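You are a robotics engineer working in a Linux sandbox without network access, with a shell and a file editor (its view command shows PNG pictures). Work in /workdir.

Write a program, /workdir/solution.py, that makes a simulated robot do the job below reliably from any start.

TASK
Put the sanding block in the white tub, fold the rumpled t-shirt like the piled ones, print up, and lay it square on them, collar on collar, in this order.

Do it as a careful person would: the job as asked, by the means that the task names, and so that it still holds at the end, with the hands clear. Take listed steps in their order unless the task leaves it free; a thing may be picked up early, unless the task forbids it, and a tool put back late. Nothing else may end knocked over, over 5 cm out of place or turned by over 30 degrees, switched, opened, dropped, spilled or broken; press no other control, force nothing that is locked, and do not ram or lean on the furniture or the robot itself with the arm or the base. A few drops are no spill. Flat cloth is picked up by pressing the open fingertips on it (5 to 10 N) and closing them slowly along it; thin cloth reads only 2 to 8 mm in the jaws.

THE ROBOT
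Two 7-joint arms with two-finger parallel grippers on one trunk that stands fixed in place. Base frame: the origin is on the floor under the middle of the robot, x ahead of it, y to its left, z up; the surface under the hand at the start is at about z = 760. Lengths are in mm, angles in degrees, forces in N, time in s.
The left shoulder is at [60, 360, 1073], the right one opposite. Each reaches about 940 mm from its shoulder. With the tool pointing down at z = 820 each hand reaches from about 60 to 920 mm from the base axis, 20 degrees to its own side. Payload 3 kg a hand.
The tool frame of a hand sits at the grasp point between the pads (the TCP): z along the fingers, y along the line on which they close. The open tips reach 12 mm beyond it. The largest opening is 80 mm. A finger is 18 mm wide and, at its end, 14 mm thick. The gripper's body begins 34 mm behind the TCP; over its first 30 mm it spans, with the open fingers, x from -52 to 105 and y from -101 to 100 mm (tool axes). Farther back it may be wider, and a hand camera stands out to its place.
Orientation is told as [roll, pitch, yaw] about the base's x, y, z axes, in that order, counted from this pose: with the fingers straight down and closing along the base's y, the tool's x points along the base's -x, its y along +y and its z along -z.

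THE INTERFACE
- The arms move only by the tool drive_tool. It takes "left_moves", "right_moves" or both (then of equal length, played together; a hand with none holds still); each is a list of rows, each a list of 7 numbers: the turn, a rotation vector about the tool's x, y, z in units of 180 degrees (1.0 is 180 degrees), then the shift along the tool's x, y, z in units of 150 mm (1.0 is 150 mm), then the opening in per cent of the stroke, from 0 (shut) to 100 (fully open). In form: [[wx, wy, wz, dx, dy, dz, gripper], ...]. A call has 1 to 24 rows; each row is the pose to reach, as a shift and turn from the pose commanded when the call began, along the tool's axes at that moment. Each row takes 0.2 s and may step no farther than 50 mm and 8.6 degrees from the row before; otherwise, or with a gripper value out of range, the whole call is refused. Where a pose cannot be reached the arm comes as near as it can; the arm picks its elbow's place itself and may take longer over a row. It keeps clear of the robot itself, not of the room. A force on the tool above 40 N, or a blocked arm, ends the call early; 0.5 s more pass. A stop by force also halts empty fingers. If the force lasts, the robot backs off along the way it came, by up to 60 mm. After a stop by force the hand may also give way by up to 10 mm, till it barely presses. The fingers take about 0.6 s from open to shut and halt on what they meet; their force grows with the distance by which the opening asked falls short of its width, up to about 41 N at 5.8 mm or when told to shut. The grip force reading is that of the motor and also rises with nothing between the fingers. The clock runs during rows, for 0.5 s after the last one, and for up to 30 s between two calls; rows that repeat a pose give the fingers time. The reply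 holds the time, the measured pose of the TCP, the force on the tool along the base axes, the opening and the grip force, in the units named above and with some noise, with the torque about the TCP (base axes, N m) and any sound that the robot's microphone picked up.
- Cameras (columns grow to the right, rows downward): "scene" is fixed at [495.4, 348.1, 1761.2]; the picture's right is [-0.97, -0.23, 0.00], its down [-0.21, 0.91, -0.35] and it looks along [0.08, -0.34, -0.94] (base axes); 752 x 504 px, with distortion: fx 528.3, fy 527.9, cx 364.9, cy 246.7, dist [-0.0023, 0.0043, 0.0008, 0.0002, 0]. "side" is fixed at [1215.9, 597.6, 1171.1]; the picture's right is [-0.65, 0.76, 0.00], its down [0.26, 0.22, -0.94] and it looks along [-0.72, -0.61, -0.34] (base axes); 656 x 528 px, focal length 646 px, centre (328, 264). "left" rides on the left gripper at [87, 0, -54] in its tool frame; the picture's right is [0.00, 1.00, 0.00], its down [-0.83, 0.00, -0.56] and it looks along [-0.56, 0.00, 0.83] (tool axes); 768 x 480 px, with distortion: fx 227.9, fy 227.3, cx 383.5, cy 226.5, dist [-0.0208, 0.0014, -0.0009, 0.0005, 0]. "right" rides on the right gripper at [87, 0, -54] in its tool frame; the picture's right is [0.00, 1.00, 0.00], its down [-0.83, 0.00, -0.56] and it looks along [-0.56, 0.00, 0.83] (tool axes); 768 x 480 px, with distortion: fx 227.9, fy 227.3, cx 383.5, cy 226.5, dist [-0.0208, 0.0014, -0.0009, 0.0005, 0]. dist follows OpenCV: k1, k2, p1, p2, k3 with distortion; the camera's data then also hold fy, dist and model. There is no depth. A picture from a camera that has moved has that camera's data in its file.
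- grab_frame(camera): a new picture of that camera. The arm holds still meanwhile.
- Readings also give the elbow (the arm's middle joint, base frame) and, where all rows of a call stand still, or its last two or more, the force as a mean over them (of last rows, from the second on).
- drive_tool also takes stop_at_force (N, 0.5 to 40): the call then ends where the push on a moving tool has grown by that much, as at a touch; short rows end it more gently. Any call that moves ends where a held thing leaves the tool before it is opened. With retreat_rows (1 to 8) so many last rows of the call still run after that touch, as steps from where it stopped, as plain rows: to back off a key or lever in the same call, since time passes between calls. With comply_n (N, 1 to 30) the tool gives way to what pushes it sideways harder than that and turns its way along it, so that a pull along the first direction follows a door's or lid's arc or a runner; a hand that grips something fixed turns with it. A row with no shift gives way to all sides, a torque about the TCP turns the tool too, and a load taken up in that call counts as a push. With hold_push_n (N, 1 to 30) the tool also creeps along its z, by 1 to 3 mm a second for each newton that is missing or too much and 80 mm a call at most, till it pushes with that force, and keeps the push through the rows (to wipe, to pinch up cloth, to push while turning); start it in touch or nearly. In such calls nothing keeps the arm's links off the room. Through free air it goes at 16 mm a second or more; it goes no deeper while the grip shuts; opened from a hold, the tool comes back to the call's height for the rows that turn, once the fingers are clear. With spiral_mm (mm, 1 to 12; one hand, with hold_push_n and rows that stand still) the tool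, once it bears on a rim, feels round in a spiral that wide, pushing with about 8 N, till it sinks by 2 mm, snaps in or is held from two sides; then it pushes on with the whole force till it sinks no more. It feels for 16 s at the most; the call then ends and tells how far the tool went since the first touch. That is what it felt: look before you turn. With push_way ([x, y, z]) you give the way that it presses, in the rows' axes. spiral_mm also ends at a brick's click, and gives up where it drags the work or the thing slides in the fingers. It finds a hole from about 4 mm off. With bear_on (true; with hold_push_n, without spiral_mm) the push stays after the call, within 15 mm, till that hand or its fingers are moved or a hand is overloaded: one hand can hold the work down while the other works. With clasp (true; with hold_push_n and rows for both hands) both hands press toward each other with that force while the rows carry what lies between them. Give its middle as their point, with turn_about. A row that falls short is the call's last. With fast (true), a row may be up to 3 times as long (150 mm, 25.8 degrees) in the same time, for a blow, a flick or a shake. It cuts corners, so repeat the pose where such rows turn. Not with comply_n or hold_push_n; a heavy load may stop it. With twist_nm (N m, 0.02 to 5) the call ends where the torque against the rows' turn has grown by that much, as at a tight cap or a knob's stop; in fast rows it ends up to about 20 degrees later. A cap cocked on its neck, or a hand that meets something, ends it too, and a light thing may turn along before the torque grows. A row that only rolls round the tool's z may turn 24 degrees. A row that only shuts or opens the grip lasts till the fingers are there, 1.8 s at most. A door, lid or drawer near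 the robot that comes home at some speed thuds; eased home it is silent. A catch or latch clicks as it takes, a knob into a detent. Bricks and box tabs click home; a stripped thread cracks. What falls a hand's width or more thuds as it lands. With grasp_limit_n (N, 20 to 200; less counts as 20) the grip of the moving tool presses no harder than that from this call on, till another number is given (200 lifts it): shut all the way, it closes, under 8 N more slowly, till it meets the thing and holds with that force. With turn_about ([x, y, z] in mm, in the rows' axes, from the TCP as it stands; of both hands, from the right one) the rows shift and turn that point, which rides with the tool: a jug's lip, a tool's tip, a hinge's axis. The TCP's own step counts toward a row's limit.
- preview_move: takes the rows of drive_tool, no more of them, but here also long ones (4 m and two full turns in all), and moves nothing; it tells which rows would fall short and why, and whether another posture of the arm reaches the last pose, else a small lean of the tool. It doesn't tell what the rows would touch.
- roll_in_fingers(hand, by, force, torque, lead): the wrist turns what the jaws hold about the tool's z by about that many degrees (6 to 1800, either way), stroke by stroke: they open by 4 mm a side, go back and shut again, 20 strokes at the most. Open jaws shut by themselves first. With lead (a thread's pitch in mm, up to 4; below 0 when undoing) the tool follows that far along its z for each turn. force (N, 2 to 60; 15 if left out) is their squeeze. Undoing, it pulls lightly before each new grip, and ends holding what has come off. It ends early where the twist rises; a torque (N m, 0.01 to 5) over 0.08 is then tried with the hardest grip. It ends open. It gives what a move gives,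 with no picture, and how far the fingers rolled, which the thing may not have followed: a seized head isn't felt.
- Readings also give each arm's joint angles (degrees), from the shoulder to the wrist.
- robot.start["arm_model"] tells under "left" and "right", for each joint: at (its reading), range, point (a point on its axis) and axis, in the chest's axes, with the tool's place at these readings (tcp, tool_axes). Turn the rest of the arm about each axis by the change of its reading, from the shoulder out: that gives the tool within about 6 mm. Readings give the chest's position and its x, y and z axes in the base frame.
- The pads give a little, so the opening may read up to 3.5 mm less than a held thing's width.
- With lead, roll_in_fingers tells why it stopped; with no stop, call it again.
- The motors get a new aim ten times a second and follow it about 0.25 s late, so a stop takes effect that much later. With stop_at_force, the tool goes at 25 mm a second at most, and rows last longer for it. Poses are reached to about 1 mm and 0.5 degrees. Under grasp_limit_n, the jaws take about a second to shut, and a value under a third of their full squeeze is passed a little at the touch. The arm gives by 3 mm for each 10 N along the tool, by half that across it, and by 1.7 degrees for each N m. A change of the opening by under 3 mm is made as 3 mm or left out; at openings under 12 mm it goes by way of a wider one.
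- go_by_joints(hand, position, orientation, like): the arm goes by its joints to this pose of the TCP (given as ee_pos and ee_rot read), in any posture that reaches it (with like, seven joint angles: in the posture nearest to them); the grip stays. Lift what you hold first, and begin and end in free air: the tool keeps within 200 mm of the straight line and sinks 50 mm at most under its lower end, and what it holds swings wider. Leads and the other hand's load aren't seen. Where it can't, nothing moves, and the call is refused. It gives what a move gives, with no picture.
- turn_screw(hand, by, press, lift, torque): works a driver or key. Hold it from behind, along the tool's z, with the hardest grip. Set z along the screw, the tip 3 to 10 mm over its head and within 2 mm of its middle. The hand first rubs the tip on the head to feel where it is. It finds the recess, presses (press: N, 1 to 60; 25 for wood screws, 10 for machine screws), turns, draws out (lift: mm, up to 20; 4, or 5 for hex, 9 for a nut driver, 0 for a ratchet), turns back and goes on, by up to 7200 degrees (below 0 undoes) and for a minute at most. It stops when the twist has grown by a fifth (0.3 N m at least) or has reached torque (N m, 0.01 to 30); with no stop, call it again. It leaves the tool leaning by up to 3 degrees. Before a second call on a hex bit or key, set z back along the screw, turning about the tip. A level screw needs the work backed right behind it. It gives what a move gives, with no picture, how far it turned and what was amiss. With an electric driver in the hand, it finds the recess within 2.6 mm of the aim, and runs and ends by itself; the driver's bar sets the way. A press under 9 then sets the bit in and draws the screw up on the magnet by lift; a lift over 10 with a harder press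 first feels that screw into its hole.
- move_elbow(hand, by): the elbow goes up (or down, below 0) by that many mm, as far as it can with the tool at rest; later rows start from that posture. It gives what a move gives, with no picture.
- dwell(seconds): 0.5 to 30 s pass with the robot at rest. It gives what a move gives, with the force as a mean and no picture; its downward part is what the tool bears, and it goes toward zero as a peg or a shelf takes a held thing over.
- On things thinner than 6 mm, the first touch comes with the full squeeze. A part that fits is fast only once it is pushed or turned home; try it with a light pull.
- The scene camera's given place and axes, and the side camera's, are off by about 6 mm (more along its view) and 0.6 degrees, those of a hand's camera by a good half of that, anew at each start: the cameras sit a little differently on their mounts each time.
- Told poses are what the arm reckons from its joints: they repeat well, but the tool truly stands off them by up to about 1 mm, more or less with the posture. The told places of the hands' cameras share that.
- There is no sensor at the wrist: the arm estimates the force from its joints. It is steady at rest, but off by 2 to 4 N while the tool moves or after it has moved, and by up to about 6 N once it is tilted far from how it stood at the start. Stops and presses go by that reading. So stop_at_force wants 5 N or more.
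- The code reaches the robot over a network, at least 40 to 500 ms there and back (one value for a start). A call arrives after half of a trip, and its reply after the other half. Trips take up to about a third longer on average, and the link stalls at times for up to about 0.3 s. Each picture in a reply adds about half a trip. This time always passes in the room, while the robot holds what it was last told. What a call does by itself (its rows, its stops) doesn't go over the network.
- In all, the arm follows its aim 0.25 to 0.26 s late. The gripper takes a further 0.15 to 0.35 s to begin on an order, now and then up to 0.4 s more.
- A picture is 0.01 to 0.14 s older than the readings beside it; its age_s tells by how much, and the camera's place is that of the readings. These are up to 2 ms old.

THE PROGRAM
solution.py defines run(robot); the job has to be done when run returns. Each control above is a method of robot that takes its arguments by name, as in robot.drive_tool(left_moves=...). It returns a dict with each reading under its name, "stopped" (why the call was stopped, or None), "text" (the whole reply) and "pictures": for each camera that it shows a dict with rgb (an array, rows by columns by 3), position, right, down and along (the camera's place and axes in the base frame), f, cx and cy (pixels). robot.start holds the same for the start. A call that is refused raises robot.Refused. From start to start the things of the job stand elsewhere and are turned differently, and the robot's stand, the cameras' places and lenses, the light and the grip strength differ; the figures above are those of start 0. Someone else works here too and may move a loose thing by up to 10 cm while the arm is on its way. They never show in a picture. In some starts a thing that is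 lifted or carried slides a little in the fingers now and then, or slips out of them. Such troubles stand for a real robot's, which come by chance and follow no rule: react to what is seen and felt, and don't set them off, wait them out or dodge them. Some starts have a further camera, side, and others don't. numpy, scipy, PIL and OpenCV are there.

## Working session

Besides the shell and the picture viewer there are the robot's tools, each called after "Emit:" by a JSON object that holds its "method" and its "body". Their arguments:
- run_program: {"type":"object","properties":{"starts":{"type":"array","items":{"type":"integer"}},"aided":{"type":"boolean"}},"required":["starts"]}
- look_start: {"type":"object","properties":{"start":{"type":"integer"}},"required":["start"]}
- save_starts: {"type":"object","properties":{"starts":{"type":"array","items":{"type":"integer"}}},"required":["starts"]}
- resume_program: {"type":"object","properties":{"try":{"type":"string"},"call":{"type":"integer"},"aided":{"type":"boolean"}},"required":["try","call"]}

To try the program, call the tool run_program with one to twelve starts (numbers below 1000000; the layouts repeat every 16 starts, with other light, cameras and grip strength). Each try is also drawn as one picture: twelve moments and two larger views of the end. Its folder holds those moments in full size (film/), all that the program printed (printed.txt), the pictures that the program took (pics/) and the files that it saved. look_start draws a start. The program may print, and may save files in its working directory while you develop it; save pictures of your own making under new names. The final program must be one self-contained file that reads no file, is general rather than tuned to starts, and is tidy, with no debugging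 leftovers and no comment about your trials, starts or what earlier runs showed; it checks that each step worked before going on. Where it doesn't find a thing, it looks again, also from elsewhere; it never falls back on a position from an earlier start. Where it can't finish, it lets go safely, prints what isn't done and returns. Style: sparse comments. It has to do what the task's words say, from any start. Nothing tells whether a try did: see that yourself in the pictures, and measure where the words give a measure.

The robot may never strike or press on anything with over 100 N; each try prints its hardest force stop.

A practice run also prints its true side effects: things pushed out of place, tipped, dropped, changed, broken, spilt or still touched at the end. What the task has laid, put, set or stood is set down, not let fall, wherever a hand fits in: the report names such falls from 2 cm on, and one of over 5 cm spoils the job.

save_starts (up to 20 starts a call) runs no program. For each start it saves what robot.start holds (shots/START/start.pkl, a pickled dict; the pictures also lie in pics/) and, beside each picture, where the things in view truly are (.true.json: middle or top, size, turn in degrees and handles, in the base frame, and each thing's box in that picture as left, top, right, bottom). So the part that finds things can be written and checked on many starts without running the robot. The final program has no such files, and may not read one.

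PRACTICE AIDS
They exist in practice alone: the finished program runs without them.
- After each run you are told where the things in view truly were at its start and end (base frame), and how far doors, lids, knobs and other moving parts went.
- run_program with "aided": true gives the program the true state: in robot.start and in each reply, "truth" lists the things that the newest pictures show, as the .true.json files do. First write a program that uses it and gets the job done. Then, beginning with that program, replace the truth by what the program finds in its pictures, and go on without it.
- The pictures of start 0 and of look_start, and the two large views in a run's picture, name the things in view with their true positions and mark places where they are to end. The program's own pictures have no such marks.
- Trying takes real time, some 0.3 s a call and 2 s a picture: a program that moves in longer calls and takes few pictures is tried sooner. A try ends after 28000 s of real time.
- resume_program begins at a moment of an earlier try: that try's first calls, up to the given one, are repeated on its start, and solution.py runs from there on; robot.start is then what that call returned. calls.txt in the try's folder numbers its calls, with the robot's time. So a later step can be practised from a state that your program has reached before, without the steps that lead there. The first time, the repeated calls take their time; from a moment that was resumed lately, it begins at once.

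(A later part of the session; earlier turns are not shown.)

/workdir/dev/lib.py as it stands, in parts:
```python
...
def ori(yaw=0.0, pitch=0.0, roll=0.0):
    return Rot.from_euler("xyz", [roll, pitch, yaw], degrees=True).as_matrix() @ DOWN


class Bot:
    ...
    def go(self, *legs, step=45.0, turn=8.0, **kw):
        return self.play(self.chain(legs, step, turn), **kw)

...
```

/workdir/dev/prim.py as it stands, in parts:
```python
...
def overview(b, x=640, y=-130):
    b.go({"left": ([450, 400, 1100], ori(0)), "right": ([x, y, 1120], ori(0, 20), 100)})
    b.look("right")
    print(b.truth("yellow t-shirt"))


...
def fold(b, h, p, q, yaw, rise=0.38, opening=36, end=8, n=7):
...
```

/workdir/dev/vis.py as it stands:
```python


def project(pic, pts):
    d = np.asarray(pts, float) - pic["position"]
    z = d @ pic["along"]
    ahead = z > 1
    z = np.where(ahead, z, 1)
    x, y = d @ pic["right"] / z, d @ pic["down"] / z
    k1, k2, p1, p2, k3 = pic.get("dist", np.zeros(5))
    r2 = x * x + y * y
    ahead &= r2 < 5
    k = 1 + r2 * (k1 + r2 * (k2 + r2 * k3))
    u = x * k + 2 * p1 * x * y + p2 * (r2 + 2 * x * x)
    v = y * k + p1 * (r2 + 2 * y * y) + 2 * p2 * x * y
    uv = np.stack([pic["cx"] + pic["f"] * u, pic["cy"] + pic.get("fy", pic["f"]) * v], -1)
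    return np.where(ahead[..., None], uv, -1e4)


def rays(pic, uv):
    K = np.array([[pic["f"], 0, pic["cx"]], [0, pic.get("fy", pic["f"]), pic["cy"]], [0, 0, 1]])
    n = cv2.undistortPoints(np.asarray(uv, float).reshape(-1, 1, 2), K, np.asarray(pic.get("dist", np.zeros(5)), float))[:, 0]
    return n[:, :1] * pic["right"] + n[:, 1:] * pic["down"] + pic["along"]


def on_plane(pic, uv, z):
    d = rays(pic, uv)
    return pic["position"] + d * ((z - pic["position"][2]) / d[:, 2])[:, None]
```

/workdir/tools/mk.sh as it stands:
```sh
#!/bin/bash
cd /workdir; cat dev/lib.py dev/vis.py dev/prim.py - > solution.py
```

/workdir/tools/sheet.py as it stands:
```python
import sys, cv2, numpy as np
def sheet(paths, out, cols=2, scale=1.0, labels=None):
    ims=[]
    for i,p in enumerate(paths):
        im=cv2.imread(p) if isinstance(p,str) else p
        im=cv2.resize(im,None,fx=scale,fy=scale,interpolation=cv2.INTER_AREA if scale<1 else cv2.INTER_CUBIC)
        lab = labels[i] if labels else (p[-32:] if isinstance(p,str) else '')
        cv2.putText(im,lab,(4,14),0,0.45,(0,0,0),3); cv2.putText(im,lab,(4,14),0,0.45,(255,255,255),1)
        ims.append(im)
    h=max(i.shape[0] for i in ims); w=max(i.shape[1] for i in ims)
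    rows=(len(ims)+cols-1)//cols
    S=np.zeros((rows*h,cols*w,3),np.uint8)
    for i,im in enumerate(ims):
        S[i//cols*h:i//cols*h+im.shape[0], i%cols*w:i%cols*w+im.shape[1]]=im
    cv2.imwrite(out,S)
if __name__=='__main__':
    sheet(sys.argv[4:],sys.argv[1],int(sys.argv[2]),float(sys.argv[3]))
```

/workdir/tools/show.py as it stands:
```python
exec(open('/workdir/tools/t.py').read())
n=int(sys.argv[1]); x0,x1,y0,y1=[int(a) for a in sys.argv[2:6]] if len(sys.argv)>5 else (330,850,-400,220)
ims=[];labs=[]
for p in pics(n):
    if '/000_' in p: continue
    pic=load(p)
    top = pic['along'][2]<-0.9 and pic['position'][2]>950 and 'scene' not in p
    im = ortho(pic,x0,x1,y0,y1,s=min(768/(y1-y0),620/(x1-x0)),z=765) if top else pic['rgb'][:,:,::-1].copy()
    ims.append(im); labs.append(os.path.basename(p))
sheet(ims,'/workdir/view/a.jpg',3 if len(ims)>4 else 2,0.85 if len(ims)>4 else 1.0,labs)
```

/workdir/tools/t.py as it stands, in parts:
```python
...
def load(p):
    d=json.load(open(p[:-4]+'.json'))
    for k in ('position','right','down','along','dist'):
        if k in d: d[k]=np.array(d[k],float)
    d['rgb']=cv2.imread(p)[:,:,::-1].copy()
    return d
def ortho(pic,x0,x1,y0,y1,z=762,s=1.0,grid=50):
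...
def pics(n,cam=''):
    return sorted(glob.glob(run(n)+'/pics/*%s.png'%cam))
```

Emit:
{"method": "run_program", "body": {"starts": [0,1,2,3,4,5,6,7], "aided": true}}

```text
start 0: the program ran to its end; ended at 3 s after 4 calls; force stops 0; side effects: none; picture: runs/015_start0/film.png
truly, at the start (base frame, mm): sanding block middle [602.0, -239.0, 774.0], turned -116.0 degrees; shirt tub top [816.0, 253.0, 764.0], turned -90.0 degrees; yellow t-shirt middle [502.0, 30.0, 792.0], its own corners (two of the hem, then the upper outer ends) [[423.0, 34.0, 761.0], [496.0, 34.0, 761.0], [540.0, -74.0, 761.0], [456.0, 112.0, 761.0]], the middle of its top edge [583.0, -2.0, 765.0], 20% lying open; folded yellow t-shirt middle [519.0, 337.0, 800.0], turned -92.0 degrees; folded yellow t-shirt middle [518.0, 326.0, 779.0], turned -94.0 degrees; shirt pile board middle [518.0, 332.0, 764.0], turned -93.0 degrees; drying box door middle [901.0, -226.0, 887.0], turned to 0.0 degrees (shut 0.0, open 110.0); drying box plug middle [820.0, -598.0, 920.0], turned 180.0 degrees; drying box knob middle [894.0, -404.0, 840.0], turned to -35.0 degrees (shut -35.0, open 35.0); white tub middle [816.0, 253.0, 800.0], turned -90.0 degrees; paint cup middle [820.0, 450.0, 790.0], turned -90.0 degrees; drying box cord middle [871.0, -540.0, 791.0]
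truly, at the end (base frame, mm): sanding block middle [602.0, -239.0, 774.0], turned -116.0 degrees; shirt tub top [816.0, 253.0, 764.0], turned -90.0 degrees; yellow t-shirt middle [502.0, 30.0, 792.0], its own corners (two of the hem, then the upper outer ends) [[423.0, 34.0, 761.0], [496.0, 34.0, 761.0], [540.0, -74.0, 761.0], [456.0, 112.0, 761.0]], the middle of its top edge [583.0, -2.0, 765.0], 20% lying open; folded yellow t-shirt middle [519.0, 337.0, 800.0], turned -92.0 degrees; folded yellow t-shirt middle [518.0, 326.0, 779.0], turned -94.0 degrees; shirt pile board middle [518.0, 332.0, 764.0], turned -93.0 degrees
truly, parts that move: drying box door turns from 0 (shut) to 110 (open) degrees: 0 at the start, 0 to 0 on the way, 0 at the end; drying box knob turns from -35 (shut) to 35 (open) degrees: -35 at the start, -35 to -35 on the way, -35 at the end
wall 1798252522.959975
[1.7/1]  l p=[479.5, 230.2, 1150.3] r=[0.0, 21.9, 0.1] f=[-0.5, 1.9, 1.6] w=80.0 g=0.0 r p=[479.7, -200.4, 1150.1] r=[-0.2, 21.7, 0.1] f=[-0.3, -0.4, -0.2] w=80.0 g=0.1 None
wall 1798252527.0759654

start 1: the program ran to its end; ended at 3 s after 4 calls; force stops 0; side effects: none; picture: runs/015_start1/film.png
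truly, at the start (base frame, mm): sanding block middle [600.0, -246.0, 774.0], turned 151.0 degrees; shirt tub top [741.0, 289.0, 764.0], turned -89.0 degrees; yellow t-shirt middle [514.0, -12.0, 792.0], its own corners (two of the hem, then the upper outer ends) [[436.0, -5.0, 761.0], [508.0, -8.0, 761.0], [548.0, -118.0, 761.0], [472.0, 72.0, 761.0]], the middle of its top edge [594.0, -47.0, 765.0], 21% lying open; folded yellow t-shirt middle [466.0, 380.0, 800.0], turned -90.0 degrees; folded yellow t-shirt middle [465.0, 371.0, 779.0], turned -92.0 degrees; shirt pile board middle [465.0, 375.0, 764.0], turned -91.0 degrees; white tub middle [741.0, 289.0, 800.0], turned -89.0 degrees; drying box door middle [851.0, -176.0, 887.0], turned to 0.0 degrees (shut 0.0, open 110.0); drying box knob middle [844.0, -354.0, 840.0], turned to -35.0 degrees (shut -35.0, open 35.0); paint cup middle [770.0, 500.0, 790.0], turned -90.0 degrees
truly, at the end (base frame, mm): sanding block middle [600.0, -246.0, 774.0], turned 151.0 degrees; shirt tub top [741.0, 289.0, 764.0], turned -89.0 degrees; yellow t-shirt middle [514.0, -12.0, 792.0], its own corners (two of the hem, then the upper outer ends) [[436.0, -5.0, 761.0], [508.0, -8.0, 761.0], [548.0, -118.0, 761.0], [472.0, 72.0, 761.0]], the middle of its top edge [594.0, -47.0, 765.0], 21% lying open; folded yellow t-shirt middle [466.0, 380.0, 800.0], turned -90.0 degrees; folded yellow t-shirt middle [465.0, 371.0, 779.0], turned -92.0 degrees; shirt pile board middle [465.0, 375.0, 764.0], turned -91.0 degrees
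truly, parts that move: drying box door turns from 0 (shut) to 110 (open) degrees: 0 at the start, 0 to 0 on the way, 0 at the end; drying box knob turns from -35 (shut) to 35 (open) degrees: -35 at the start, -35 to -35 on the way, -35 at the end
wall 1798252494.797956
[1.5/1]  l p=[479.7, 229.9, 1149.6] r=[0.1, 21.8, 0.1] f=[2.2, 0.3, -2.8] w=79.9 g=0.1 r p=[480.6, -200.4, 1150.0] r=[0.1, 22.0, 0.1] f=[0.9, -0.8, -2.9] w=79.9 g=0.1 None
wall 1798252499.3647547

start 2: the program ran to its end; ended at 2 s after 4 calls; force stops 0; side effects: none; picture: runs/015_start2/film.png
truly, at the start (base frame, mm): sanding block middle [482.0, -246.0, 774.0], turned -100.0 degrees; shirt tub top [663.0, 292.0, 764.0], turned -92.0 degrees; yellow t-shirt middle [377.0, 70.0, 792.0], its own corners (two of the hem, then the upper outer ends) [[298.0, 68.0, 761.0], [371.0, 74.0, 761.0], [423.0, -30.0, 761.0], [325.0, 149.0, 761.0]], the middle of its top edge [460.0, 45.0, 765.0], 21% lying open; folded yellow t-shirt middle [369.0, 390.0, 800.0], turned -89.0 degrees; white tub middle [663.0, 292.0, 800.0], turned -92.0 degrees; folded yellow t-shirt middle [369.0, 382.0, 779.0], turned -92.0 degrees; drying box door middle [751.0, -176.0, 887.0], turned to 0.0 degrees (shut 0.0, open 110.0); shirt pile board middle [368.0, 385.0, 764.0], turned -91.0 degrees; paint cup middle [670.0, 500.0, 790.0], turned -90.0 degrees; drying box knob middle [744.0, -354.0, 840.0], turned to -35.0 degrees (shut -35.0, open 35.0); bead jar lid middle [820.0, 510.0, 847.0], turned -90.0 degrees
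truly, at the end (base frame, mm): sanding block middle [482.0, -246.0, 774.0], turned -100.0 degrees; shirt tub top [663.0, 292.0, 764.0], turned -92.0 degrees; yellow t-shirt middle [377.0, 70.0, 792.0], its own corners (two of the hem, then the upper outer ends) [[298.0, 68.0, 761.0], [371.0, 74.0, 761.0], [423.0, -30.0, 761.0], [325.0, 149.0, 761.0]], the middle of its top edge [460.0, 45.0, 765.0], 21% lying open; drying box door middle [751.0, -176.0, 887.0], turned to 0.0 degrees (shut 0.0, open 110.0); folded yellow t-shirt middle [369.0, 390.0, 800.0], turned -89.0 degrees; white tub middle [663.0, 292.0, 800.0], turned -92.0 degrees; folded yellow t-shirt middle [369.0, 382.0, 779.0], turned -92.0 degrees; shirt pile board middle [368.0, 385.0, 764.0], turned -91.0 degrees; drying box knob middle [744.0, -354.0, 840.0], turned to -35.0 degrees (shut -35.0, open 35.0)
truly, parts that move: drying box door turns from 0 (shut) to 110 (open) degrees: 0 at the start, 0 to 0 on the way, 0 at the end; drying box knob turns from -35 (shut) to 35 (open) degrees: -35 at the start, -35 to -35 on the way, -35 at the end
wall 1798252496.2669473
[1.4/1]  l p=[479.7, 229.7, 1149.7] r=[0.3, 21.8, 0.3] f=[-0.3, 1.0, -2.5] w=80.0 g=0.0 r p=[479.9, -199.9, 1150.3] r=[0.0, 22.1, 0.2] f=[-1.3, 1.2, 0.7] w=80.0 g=0.1 None
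wall 1798252500.6384294

start 3: the program ran to its end; ended at 4 s after 4 calls; force stops 0; side effects: none; picture: runs/015_start3/film.png
truly, at the start (base frame, mm): sanding block middle [608.0, -287.0, 774.0], turned -28.0 degrees; shirt tub top [745.0, 255.0, 764.0], turned -90.0 degrees; yellow t-shirt middle [471.0, 6.0, 792.0], its own corners (two of the hem, then the upper outer ends) [[398.0, -26.0, 761.0], [463.0, 7.0, 761.0], [551.0, -70.0, 761.0], [392.0, 59.0, 761.0]], the middle of its top edge [557.0, 14.0, 765.0], 20% lying open; drying box plug middle [770.0, -598.0, 920.0], turned 180.0 degrees; drying box knob middle [844.0, -404.0, 840.0], turned to -35.0 degrees (shut -35.0, open 35.0); drying box door middle [851.0, -226.0, 887.0], turned to 0.0 degrees (shut 0.0, open 110.0); folded yellow t-shirt middle [467.0, 303.0, 800.0], turned -87.0 degrees; folded yellow t-shirt middle [467.0, 296.0, 779.0], turned -90.0 degrees; drying box cord middle [821.0, -540.0, 791.0]; shirt pile board middle [466.0, 298.0, 764.0], turned -88.0 degrees; white tub middle [745.0, 255.0, 800.0], turned -90.0 degrees
truly, at the end (base frame, mm): sanding block middle [608.0, -287.0, 774.0], turned -28.0 degrees; shirt tub top [745.0, 255.0, 764.0], turned -90.0 degrees; yellow t-shirt middle [471.0, 6.0, 792.0], its own corners (two of the hem, then the upper outer ends) [[398.0, -26.0, 761.0], [463.0, 7.0, 761.0], [551.0, -70.0, 761.0], [392.0, 59.0, 761.0]], the middle of its top edge [557.0, 14.0, 765.0], 20% lying open; folded yellow t-shirt middle [467.0, 303.0, 800.0], turned -87.0 degrees; folded yellow t-shirt middle [467.0, 296.0, 779.0], turned -90.0 degrees; shirt pile board middle [466.0, 298.0, 764.0], turned -88.0 degrees
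truly, parts that move: drying box knob turns from -35 (shut) to 35 (open) degrees: -35 at the start, -35 to -35 on the way, -35 at the end; drying box door turns from 0 (shut) to 110 (open) degrees: 0 at the start, 0 to 0 on the way, 0 at the end
wall 1798252494.3913162
[2.0/2]  l p=[479.3, 230.6, 1149.8] r=[-0.2, 21.9, 0.0] f=[0.6, -1.9, 2.2] w=79.9 g=0.0 r p=[479.5, -199.8, 1149.9] r=[-0.1, 21.9, -0.1] f=[0.8, 0.2, -0.1] w=79.9 g=0.0 None
wall 1798252499.9377851

start 4: the program ran to its end; ended at 2 s after 4 calls; force stops 0; side effects: none; picture: runs/015_start4/film.png
truly, at the start (base frame, mm): sanding block middle [609.0, -259.0, 774.0], turned -31.0 degrees; shirt tub top [795.0, 255.0, 764.0], turned -90.0 degrees; yellow t-shirt middle [488.0, 35.0, 792.0], its own corners (two of the hem, then the upper outer ends) [[412.0, 14.0, 761.0], [481.0, 37.0, 761.0], [557.0, -52.0, 761.0], [418.0, 98.0, 761.0]], the middle of its top edge [574.0, 30.0, 765.0], 21% lying open; drying box door middle [901.0, -226.0, 887.0], turned to 0.0 degrees (shut 0.0, open 110.0); folded yellow t-shirt middle [515.0, 327.0, 800.0], turned -85.0 degrees; folded yellow t-shirt middle [517.0, 321.0, 779.0], turned -88.0 degrees; drying box knob middle [894.0, -404.0, 840.0], turned to -35.0 degrees (shut -35.0, open 35.0); shirt pile board middle [514.0, 322.0, 764.0], turned -86.0 degrees; drying box plug middle [820.0, -598.0, 920.0], turned 180.0 degrees; white tub middle [795.0, 255.0, 800.0], turned -90.0 degrees
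truly, at the end (base frame, mm): sanding block middle [609.0, -259.0, 774.0], turned -31.0 degrees; shirt tub top [795.0, 255.0, 764.0], turned -90.0 degrees; yellow t-shirt middle [488.0, 35.0, 792.0], its own corners (two of the hem, then the upper outer ends) [[412.0, 14.0, 761.0], [481.0, 37.0, 761.0], [557.0, -52.0, 761.0], [418.0, 98.0, 761.0]], the middle of its top edge [574.0, 30.0, 765.0], 21% lying open; folded yellow t-shirt middle [515.0, 327.0, 800.0], turned -85.0 degrees; folded yellow t-shirt middle [517.0, 321.0, 779.0], turned -88.0 degrees; shirt pile board middle [514.0, 322.0, 764.0], turned -86.0 degrees
truly, parts that move: drying box door turns from 0 (shut) to 110 (open) degrees: 0 at the start, 0 to 0 on the way, 0 at the end; drying box knob turns from -35 (shut) to 35 (open) degrees: -35 at the start, -35 to -35 on the way, -35 at the end
wall 1798252524.467042
[1.6/1]  l p=[480.0, 229.8, 1150.3] r=[-0.1, 21.7, -0.2] f=[1.9, -2.8, -1.6] w=80.0 g=0.1 r p=[480.3, -200.3, 1150.3] r=[-0.2, 21.7, 0.0] f=[-0.2, -0.1, 0.2] w=80.0 g=0.1 None
wall 1798252528.3766294

start 5: the program ran to its end; ended at 3 s after 4 calls; force stops 0; side effects: none; picture: runs/015_start5/film.png
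truly, at the start (base frame, mm): sanding block middle [478.0, -350.0, 774.0], turned -111.0 degrees; shirt tub top [650.0, 198.0, 764.0], turned -88.0 degrees; yellow t-shirt middle [345.0, -44.0, 792.0], its own corners (two of the hem, then the upper outer ends) [[274.0, -79.0, 761.0], [337.0, -43.0, 761.0], [429.0, -116.0, 761.0], [265.0, 5.0, 761.0]], the middle of its top edge [431.0, -32.0, 765.0], 20% lying open; drying box door middle [751.0, -276.0, 887.0], turned to 0.0 degrees (shut 0.0, open 110.0); drying box knob middle [744.0, -454.0, 840.0], turned to -35.0 degrees (shut -35.0, open 35.0); white tub middle [650.0, 198.0, 800.0], turned -88.0 degrees; press screw middle [970.0, 119.0, 963.0], turned to 0.0 degrees (shut 0.0, open 1620.0); drying box plug middle [670.0, -648.0, 920.0], turned 180.0 degrees; press ram middle [970.0, 100.0, 861.0], slid to 0.0 (shut 0.0, open 36.0); drying box cord middle [721.0, -590.0, 791.0]; press plate middle [970.0, 100.0, 829.0], slid to -0.0 (shut 0.0, open 14.0); bead jar lid middle [820.0, 410.0, 847.0], turned -90.0 degrees; paint cup middle [670.0, 400.0, 790.0], turned -90.0 degrees; folded yellow t-shirt middle [369.0, 226.0, 800.0], turned -87.0 degrees
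truly, at the end (base frame, mm): sanding block middle [478.0, -350.0, 774.0], turned -111.0 degrees; shirt tub top [650.0, 198.0, 764.0], turned -88.0 degrees; yellow t-shirt middle [345.0, -44.0, 792.0], its own corners (two of the hem, then the upper outer ends) [[274.0, -79.0, 761.0], [337.0, -43.0, 761.0], [429.0, -116.0, 761.0], [265.0, 5.0, 761.0]], the middle of its top edge [431.0, -32.0, 765.0], 20% lying open; folded yellow t-shirt middle [369.0, 226.0, 800.0], turned -87.0 degrees; drying box door middle [751.0, -276.0, 887.0], turned to 0.0 degrees (shut 0.0, open 110.0); folded yellow t-shirt middle [370.0, 219.0, 779.0], turned -90.0 degrees; shirt pile board middle [368.0, 221.0, 764.0], turned -88.0 degrees; white tub middle [650.0, 198.0, 800.0], turned -88.0 degrees; paint cup middle [670.0, 400.0, 790.0], turned -90.0 degrees
truly, parts that move: drying box door turns from 0 (shut) to 110 (open) degrees: 0 at the start, 0 to 0 on the way, 0 at the end; drying box knob turns from -35 (shut) to 35 (open) degrees: -35 at the start, -35 to -35 on the way, -35 at the end; press screw turns from 0 (shut) to 1620 (open) degrees: 0 at the start, 0 to 0 on the way, 0 at the end; press ram slides from 0 (shut) to 36 (open) mm: 0 at the start, 0 to 0 on the way, 0 at the end; press plate slides from 0 (shut) to 14 (open) mm: -0 at the start, -0 to -0 on the way, -0 at the end
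wall 1798252494.3492906
[1.8/1]  l p=[479.8, 230.4, 1149.6] r=[-0.2, 22.1, -0.2] f=[2.3, 1.1, 2.9] w=79.9 g=0.0 r p=[480.9, -199.8, 1150.0] r=[0.1, 21.9, -0.1] f=[2.1, 0.9, -0.2] w=79.9 g=0.0 None
wall 1798252498.8694768

start 6: the program ran to its end; ended at 3 s after 4 calls; force stops 0; side effects: none; picture: runs/015_start6/film.png
truly, at the start (base frame, mm): sanding block middle [525.0, -351.0, 774.0], turned 147.0 degrees; shirt tub top [660.0, 198.0, 764.0], turned -87.0 degrees; yellow t-shirt middle [342.0, -136.0, 792.0], its own corners (two of the hem, then the upper outer ends) [[263.0, -139.0, 761.0], [335.0, -132.0, 761.0], [390.0, -235.0, 761.0], [289.0, -58.0, 761.0]], the middle of its top edge [425.0, -160.0, 765.0], 21% lying open; drying box door middle [751.0, -276.0, 887.0], turned to 0.0 degrees (shut 0.0, open 110.0); white tub middle [660.0, 198.0, 800.0], turned -87.0 degrees; press screw middle [970.0, 120.0, 963.0], turned to 0.0 degrees (shut 0.0, open 1620.0); drying box knob middle [744.0, -454.0, 840.0], turned to -35.0 degrees (shut -35.0, open 35.0); bead jar lid middle [820.0, 410.0, 847.0], turned -90.0 degrees; paint cup middle [670.0, 400.0, 790.0], turned -90.0 degrees; bead jar middle [820.0, 410.0, 805.0], turned -90.0 degrees; press ram middle [970.0, 100.0, 861.0], slid to 0.0 (shut 0.0, open 36.0); drying box plug middle [670.0, -648.0, 920.0], turned -180.0 degrees; press plate middle [970.0, 100.0, 829.0], slid to -0.0 (shut 0.0, open 14.0); folded yellow t-shirt middle [369.0, 170.0, 800.0], turned -87.0 degrees; kitchen scale tare button middle [909.0, 325.0, 779.0], slid to -0.0 (shut 0.0, open 2.0); folded yellow t-shirt middle [370.0, 163.0, 779.0], turned -90.0 degrees
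truly, at the end (base frame, mm): sanding block middle [525.0, -351.0, 774.0], turned 147.0 degrees; shirt tub top [660.0, 198.0, 764.0], turned -87.0 degrees; yellow t-shirt middle [342.0, -136.0, 792.0], its own corners (two of the hem, then the upper outer ends) [[263.0, -139.0, 761.0], [335.0, -132.0, 761.0], [390.0, -235.0, 761.0], [289.0, -58.0, 761.0]], the middle of its top edge [425.0, -160.0, 765.0], 21% lying open; folded yellow t-shirt middle [369.0, 170.0, 800.0], turned -87.0 degrees; drying box door middle [751.0, -276.0, 887.0], turned to 0.0 degrees (shut 0.0, open 110.0); folded yellow t-shirt middle [370.0, 163.0, 779.0], turned -90.0 degrees; shirt pile board middle [368.0, 165.0, 764.0], turned -88.0 degrees; white tub middle [660.0, 198.0, 800.0], turned -87.0 degrees; paint cup middle [670.0, 400.0, 790.0], turned -90.0 degrees
truly, parts that move: drying box door turns from 0 (shut) to 110 (open) degrees: 0 at the start, 0 to 0 on the way, 0 at the end; press screw turns from 0 (shut) to 1620 (open) degrees: 0 at the start, 0 to 0 on the way, 0 at the end; drying box knob turns from -35 (shut) to 35 (open) degrees: -35 at the start, -35 to -35 on the way, -35 at the end; press ram slides from 0 (shut) to 36 (open) mm: 0 at the start, 0 to 0 on the way, 0 at the end; press plate slides from 0 (shut) to 14 (open) mm: -0 at the start, -0 to -0 on the way, -0 at the end; kitchen scale tare button slides from 0 (shut) to 2 (open) mm: -0 at the start, -0 to -0 on the way, -0 at the end
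wall 1798252497.5194628
[1.7/2]  l p=[479.6, 229.3, 1150.2] r=[0.2, 21.6, 0.1] f=[0.6, 0.8, -0.7] w=79.9 g=0.1 r p=[479.6, -200.3, 1150.3] r=[-0.1, 22.1, 0.2] f=[-1.3, -2.0, 0.8] w=79.9 g=0.1 None
wall 1798252502.6822867

start 7: the program ran to its end; ended at 3 s after 4 calls; force stops 0; side effects: none; picture: runs/015_start7/film.png
truly, at the start (base frame, mm): sanding block middle [592.0, -284.0, 774.0], turned 146.0 degrees; shirt tub top [745.0, 305.0, 764.0], turned -90.0 degrees; yellow t-shirt middle [475.0, 37.0, 792.0], its own corners (two of the hem, then the upper outer ends) [[397.0, 23.0, 761.0], [468.0, 40.0, 761.0], [535.0, -56.0, 761.0], [412.0, 107.0, 761.0]], the middle of its top edge [561.0, 24.0, 765.0], 20% lying open; drying box door middle [851.0, -176.0, 887.0], turned to 0.0 degrees (shut 0.0, open 110.0); drying box knob middle [844.0, -354.0, 840.0], turned to -35.0 degrees (shut -35.0, open 35.0); folded yellow t-shirt middle [469.0, 358.0, 800.0], turned -89.0 degrees; folded yellow t-shirt middle [468.0, 350.0, 779.0], turned -91.0 degrees; shirt pile board middle [468.0, 353.0, 764.0], turned -90.0 degrees; drying box plug middle [770.0, -548.0, 920.0], turned -180.0 degrees; white tub middle [745.0, 305.0, 800.0], turned -90.0 degrees; drying box cord middle [822.0, -490.0, 791.0]
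truly, at the end (base frame, mm): sanding block middle [592.0, -284.0, 774.0], turned 146.0 degrees; shirt tub top [745.0, 305.0, 764.0], turned -90.0 degrees; yellow t-shirt middle [475.0, 37.0, 792.0], its own corners (two of the hem, then the upper outer ends) [[397.0, 23.0, 761.0], [468.0, 40.0, 761.0], [535.0, -56.0, 761.0], [412.0, 107.0, 761.0]], the middle of its top edge [561.0, 24.0, 765.0], 20% lying open; folded yellow t-shirt middle [469.0, 358.0, 800.0], turned -89.0 degrees; folded yellow t-shirt middle [468.0, 350.0, 779.0], turned -91.0 degrees; shirt pile board middle [468.0, 353.0, 764.0], turned -90.0 degrees
truly, parts that move: drying box door turns from 0 (shut) to 110 (open) degrees: 0 at the start, 0 to 0 on the way, 0 at the end; drying box knob turns from -35 (shut) to 35 (open) degrees: -35 at the start, -35 to -35 on the way, -35 at the end
wall 1798252496.044847
[1.7/1]  l p=[480.3, 229.4, 1149.8] r=[0.0, 21.9, 0.0] f=[0.1, 1.7, 1.3] w=80.0 g=0.1 r p=[480.1, -200.8, 1150.1] r=[0.0, 21.8, 0.0] f=[0.2, 0.8, -1.2] w=80.0 g=0.1 None
wall 1798252501.08412
```

```bash
cd /workdir; ls runs/006_start0/pics runs/007_start0/pics; cat runs/006_start0/printed.txt | tail; python3 - <<'E'
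exec(open('/workdir/tools/t.py').read())
ims=[]
for n in (6,7):
  for p in pics(n):
    pic=load(p); print(p,pic['position'],pic['along'])
    top = pic['along'][2]<-0.8 and 'scene' not in p
    ims.append(ortho(pic,330,850,-450,200,s=1.0) if top else pic['rgb'][:,:,::-1].copy())
sheet(ims,'view/a.jpg',3,0.8)
E
```

```text
runs/006_start0/pics:
021_side.json
021_side.png
024_right.json
024_right.png
025_side.json
025_side.png
027_scene.json
027_scene.png

runs/007_start0/pics:
033_left.json
033_left.png
034_right.json
034_right.png
037_side.json
037_side.png
038_right.json
038_right.png
041_side.json
041_side.png
042_scene.json
042_scene.png
043_right.json
043_right.png
047_right.json
047_right.png
[46.1/22] laid l p=[480.6, 86.8, 790.3] r=[0.2, 0.1, -0.1] f=[2.1, -6.0, 1.5] w=4.0 g=40.8 r p=[480.3, -337.8, 790.0] r=[-0.3, 0.0, 0.1] f=[-0.3, 4.3, 2.4] w=4.3 g=11.1 None
{'name': 'yellow t-shirt', 'centre': [535.0, -123.0, 767.0], 'corners': [[710.0, -256.0, 771.0], [695.0, 37.0, 762.0], [439.0, 85.0, 766.0], [456.0, -346.0, 762.0]], 'top_z': 794.0, 'own_corners': [[695.0, 37.0, 762.0], [709.0, -249.0, 762.0], [473.0, -335.0, 766.0], [462.0, 80.0, 777.0]], 'lies_open': 0.63, 'neck': [575.0, -128.0, 766.0]}
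/workdir/runs/006_start0/pics/021_side.png [1215.9  597.6 1171.1] [-0.7151 -0.6104 -0.3408]
/workdir/runs/006_start0/pics/024_right.png [ 576.6 -131.7 1198.3] [ 0.2415 -0.0084 -0.9704]
/workdir/runs/006_start0/pics/025_side.png [1215.9  597.6 1171.1] [-0.7151 -0.6104 -0.3408]
/workdir/runs/006_start0/pics/027_scene.png [ 495.4  348.1 1761.2] [ 0.0795 -0.3423 -0.9362]
/workdir/runs/007_start0/pics/033_left.png [587.1  51.9 879.1] [ 0.5239 -0.1995 -0.8281]
/workdir/runs/007_start0/pics/034_right.png [ 601.5 -247.6  884.6] [ 5.618e-01  1.000e-04 -8.272e-01]
/workdir/runs/007_start0/pics/037_side.png [1215.9  597.6 1171.1] [-0.7151 -0.6104 -0.3408]
/workdir/runs/007_start0/pics/038_right.png [ 331.6 -254.1 1284.7] [ 5.620e-01 -2.000e-04 -8.271e-01]
/workdir/runs/007_start0/pics/041_side.png [1215.9  597.6 1171.1] [-0.7151 -0.6104 -0.3408]
/workdir/runs/007_start0/pics/042_scene.png [ 495.4  348.1 1761.2] [ 0.0795 -0.3423 -0.9362]
/workdir/runs/007_start0/pics/043_right.png [ 711.7 -254.7  854.5] [ 5.621e-01 -3.000e-04 -8.271e-01]
/workdir/runs/007_start0/pics/047_right.png [ 576.2 -130.  1198.7] [ 0.2461 -0.0063 -0.9692]
```

View /workdir/view/a.jpg

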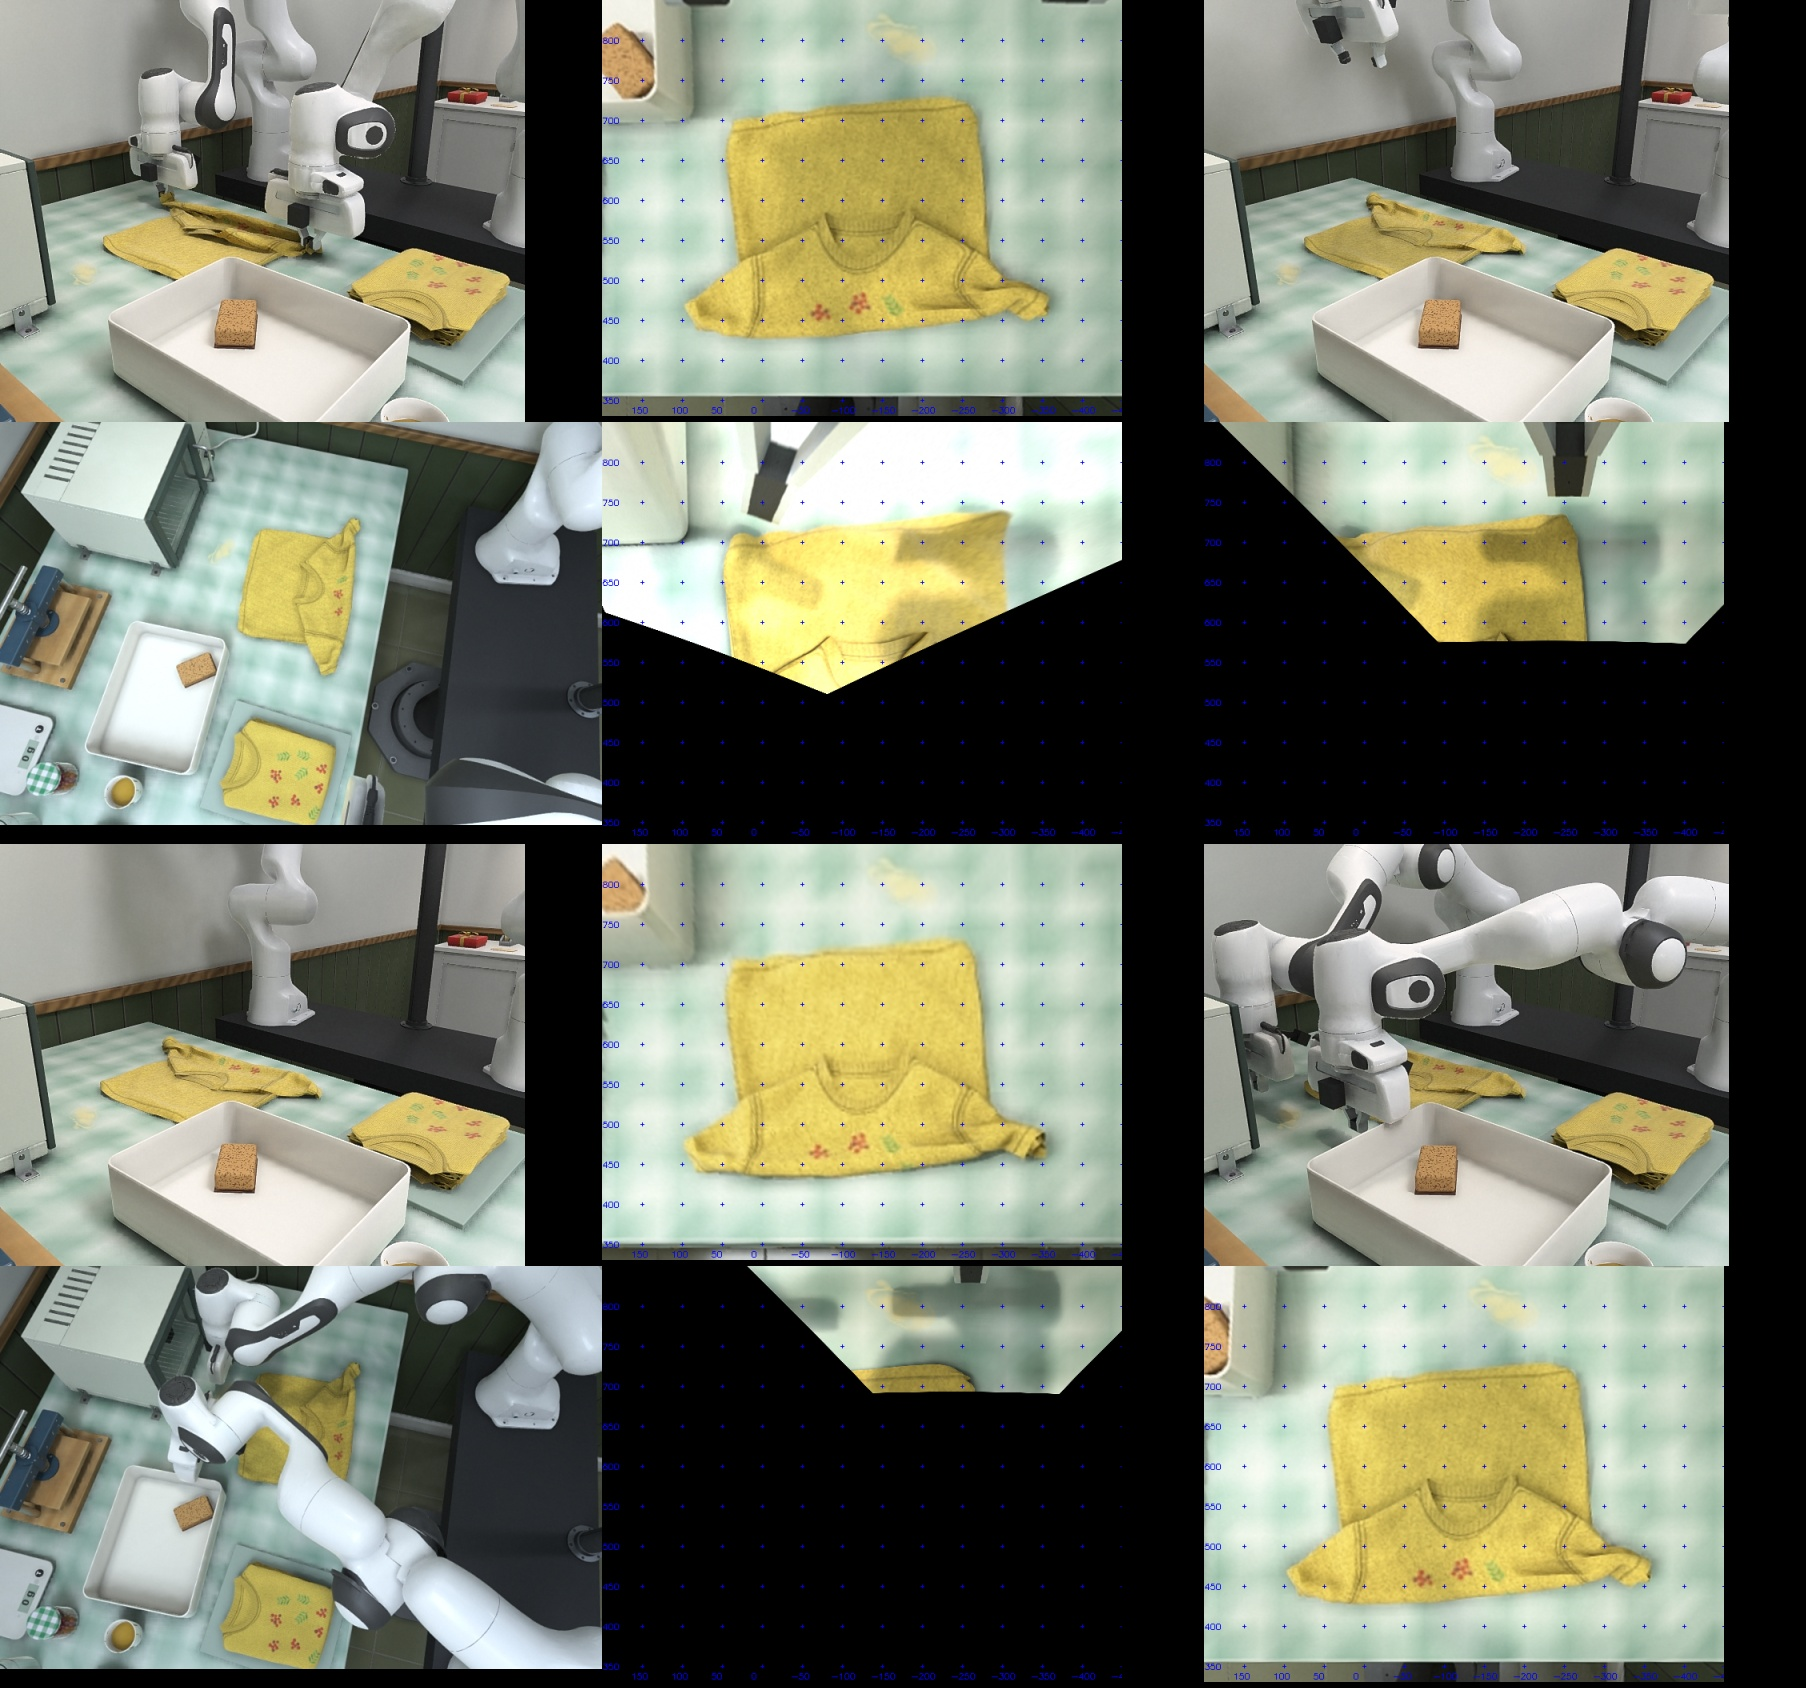

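```bash
cd /workdir; tools/mk.sh <<'E'


def run(robot):
    b = Bot(robot)
    b.go({"left": ([500, 100, 1000], ori(0)), "right": ([500, -400, 1000], ori(0))})
    fold(b, "left", (463, 33), (463, -200), 0, opening=36)
    b.go({"left": ([450, 250, 1000], ori(0))})
    fold(b, "right", (470, -354), (470, -186), 0, opening=36)
    overview(b)
E
```

```text
(no output)
```

Emit:
{"method": "resume_program", "body": {"try": "runs/011_start0", "call": 28, "aided": true}}

```text
start 0: the program ran to its end; ended at 119 s after 14 calls; force stops 0; side effects: sanding block was let fall 3 cm into its place; picture: runs/016_start0/film.png
truly, at the start (base frame, mm): sanding block middle [602.0, -239.0, 774.0], turned -116.0 degrees; shirt tub top [816.0, 253.0, 764.0], turned -90.0 degrees; yellow t-shirt middle [502.0, 30.0, 792.0], its own corners (two of the hem, then the upper outer ends) [[423.0, 34.0, 761.0], [496.0, 34.0, 761.0], [540.0, -74.0, 761.0], [456.0, 112.0, 761.0]], the middle of its top edge [583.0, -2.0, 765.0], 20% lying open; folded yellow t-shirt middle [519.0, 337.0, 800.0], turned -92.0 degrees; folded yellow t-shirt middle [518.0, 326.0, 779.0], turned -94.0 degrees; shirt pile board middle [518.0, 332.0, 764.0], turned -93.0 degrees; drying box door middle [901.0, -226.0, 887.0], turned to 0.0 degrees (shut 0.0, open 110.0); drying box plug middle [820.0, -598.0, 920.0], turned 180.0 degrees; drying box knob middle [894.0, -404.0, 840.0], turned to -35.0 degrees (shut -35.0, open 35.0); white tub middle [816.0, 253.0, 800.0], turned -90.0 degrees; paint cup middle [820.0, 450.0, 790.0], turned -90.0 degrees; drying box cord middle [871.0, -540.0, 791.0]
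truly, at the end (base frame, mm): sanding block middle [759.0, 160.0, 778.0], turned -142.0 degrees; shirt tub top [809.0, 241.0, 764.0], turned -89.0 degrees; yellow t-shirt middle [551.0, -178.0, 769.0], its own corners (two of the hem, then the upper outer ends) [[736.0, -25.0, 765.0], [751.0, -282.0, 774.0], [451.0, -235.0, 782.0], [468.0, -208.0, 766.0]], the middle of its top edge [360.0, -174.0, 762.0], 54% lying open; folded yellow t-shirt middle [519.0, 337.0, 800.0], turned -92.0 degrees; folded yellow t-shirt middle [518.0, 326.0, 779.0], turned -94.0 degrees; shirt pile board middle [518.0, 332.0, 764.0], turned -93.0 degrees; drying box door middle [901.0, -226.0, 887.0], turned to 0.0 degrees (shut 0.0, open 110.0)
truly, parts that move: drying box door turns from 0 (shut) to 110 (open) degrees: 0 at the start, 0 to 0 on the way, 0 at the end; drying box knob turns from -35 (shut) to 35 (open) degrees: -35 at the start, -35 to -35 on the way, -35 at the end; press plate slides from 0 (shut) to 14 (open) mm: -0 at the start, -0 to -0 on the way, -0 at the end; press ram slides from 0 (shut) to 36 (open) mm: 0 at the start, 0 to 0 on the way, 0 at the end; press screw turns from 0 (shut) to 1620 (open) degrees: 0 at the start, 0 to 0 on the way, 0 at the end
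[95.3/8] near l p=[463.4, 34.6, 776.6] r=[0.2, 0.1, 0.0] f=[0.3, -0.2, 2.4] w=36.3 g=0.0 r p=[500.0, -400.6, 1002.1] r=[0.0, 0.4, 0.3] f=[0.2, -1.0, -0.7] w=79.7 g=0.1 None
[97.4/18] pinched l p=[463.4, 34.2, 775.6] r=[0.0, 0.1, 0.0] f=[-0.2, 0.2, 5.8] w=3.1 g=41.0 r p=[500.2, -400.3, 1002.1] r=[0.0, 0.4, 0.3] f=[0.2, -0.8, -1.1] w=79.7 g=0.1 None
[100.0/31] folded l p=[463.1, -200.0, 781.7] r=[0.1, 0.0, 0.0] f=[1.3, 1.5, 2.6] w=3.1 g=40.6 r p=[500.0, -400.2, 1002.3] r=[0.0, 0.4, 0.3] f=[0.1, 0.8, -0.1] w=79.7 g=0.1 None
[102.2/41] released l p=[463.0, -199.6, 889.5] r=[0.1, 0.0, 0.1] f=[0.5, -0.7, 1.0] w=20.1 g=0.1 r p=[500.2, -400.2, 1002.1] r=[0.0, 0.4, 0.3] f=[0.1, -0.1, 1.3] w=79.7 g=0.1 None
[108.2/54] near l p=[449.8, 250.0, 998.8] r=[0.2, 0.0, 0.0] f=[1.2, 0.8, 1.9] w=20.1 g=0.1 r p=[469.3, -354.7, 780.1] r=[0.1, 0.3, 0.2] f=[-1.2, -0.3, 1.4] w=36.6 g=0.0 None
[110.5/66] pinched l p=[449.7, 250.0, 998.8] r=[0.2, 0.0, 0.0] f=[1.6, 1.5, 1.6] w=20.1 g=0.1 r p=[469.7, -353.9, 777.7] r=[0.2, 0.0, 0.2] f=[-1.6, 0.7, 7.1] w=2.8 g=40.8 None
[112.7/78] folded l p=[449.5, 249.8, 999.1] r=[0.2, 0.0, 0.0] f=[0.6, -1.6, 0.4] w=20.1 g=0.0 r p=[470.1, -186.8, 782.5] r=[-0.4, 0.0, 0.0] f=[-0.7, -4.7, 9.0] w=3.1 g=41.0 None
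[115.9/96] released l p=[449.9, 249.9, 998.6] r=[0.1, 0.1, 0.0] f=[2.2, 0.1, 1.4] w=20.1 g=0.1 r p=[469.4, -186.4, 888.9] r=[-0.3, 0.0, 0.1] f=[0.6, 0.2, 1.2] w=20.1 g=0.0 None
{'name': 'yellow t-shirt', 'centre': [551.0, -178.0, 769.0], 'corners': [[744.0, -34.0, 762.0], [369.0, -106.0, 767.0], [367.0, -252.0, 765.0], [764.0, -297.0, 765.0]], 'top_z': 804.0, 'own_corners': [[736.0, -25.0, 765.0], [751.0, -282.0, 774.0], [451.0, -235.0, 782.0], [468.0, -208.0, 766.0]], 'lies_open': 0.54, 'neck': [360.0, -174.0, 762.0]}
```

```bash
cd /workdir; python3 tools/show.py 16; cat runs/016_start0/calls.txt | tail -16
```

```text
27 84.9 s drive_tool
28 88.4 s drive_tool
29 91.5 s drive_tool
30 93.8 s drive_tool
31 95.3 s drive_tool
32 97.4 s drive_tool
33 100.0 s drive_tool
34 102.2 s drive_tool
35 105.2 s drive_tool
36 106.7 s drive_tool
37 108.2 s drive_tool
38 110.5 s drive_tool
39 112.7 s drive_tool
40 115.9 s drive_tool
41 118.9 s drive_tool
42 119.1 s grab_frame
```

View /workdir/view/a.jpg

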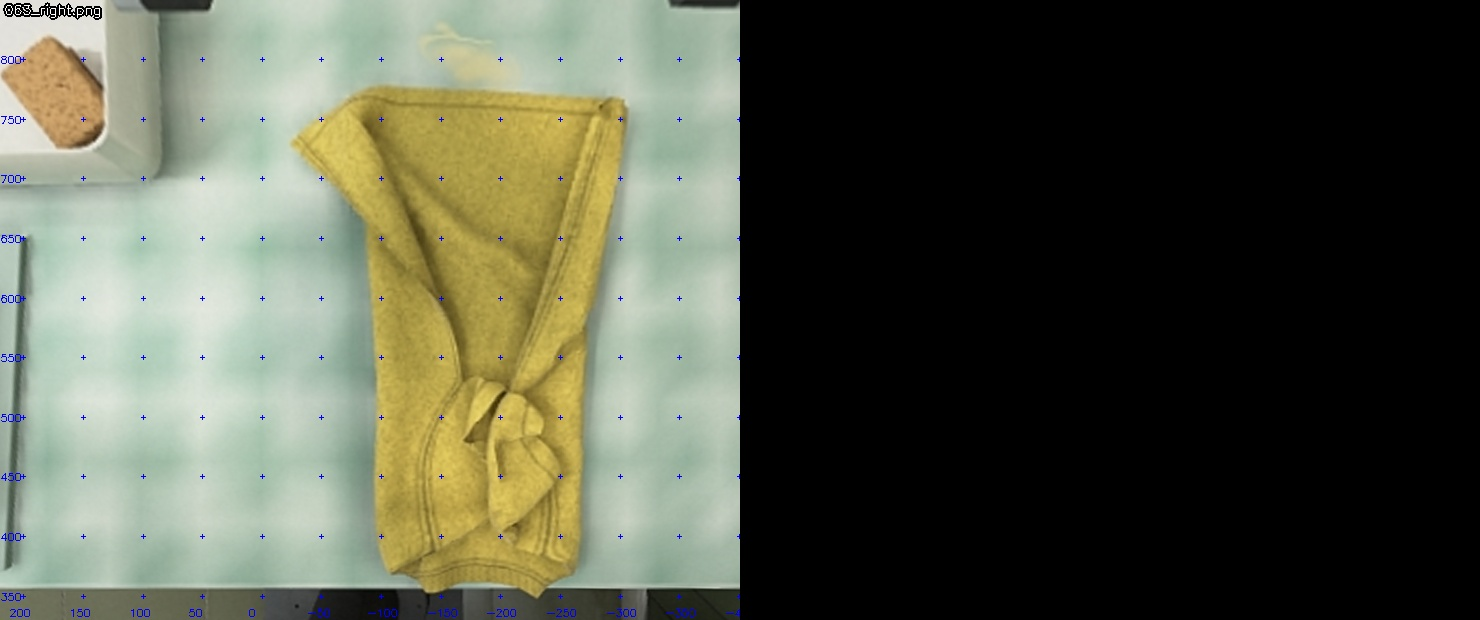

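```bash
cd /workdir; tools/mk.sh <<'E'


def run(robot):
    b = Bot(robot)
    b.go({"right": ([500, -400, 1000], ori(0))})
    b.go({"left": ([600, 0, 1000], ori(0))})
    fold(b, "left", (728, -44), (760, -135), 50, opening=36, rise=0.3)
    b.go({"left": ([450, 250, 1000], ori(0))})
    fold(b, "right", (752, -288), (755, -218), 0, opening=30, rise=0.3)
    overview(b)
E
```

```text
(no output)
```

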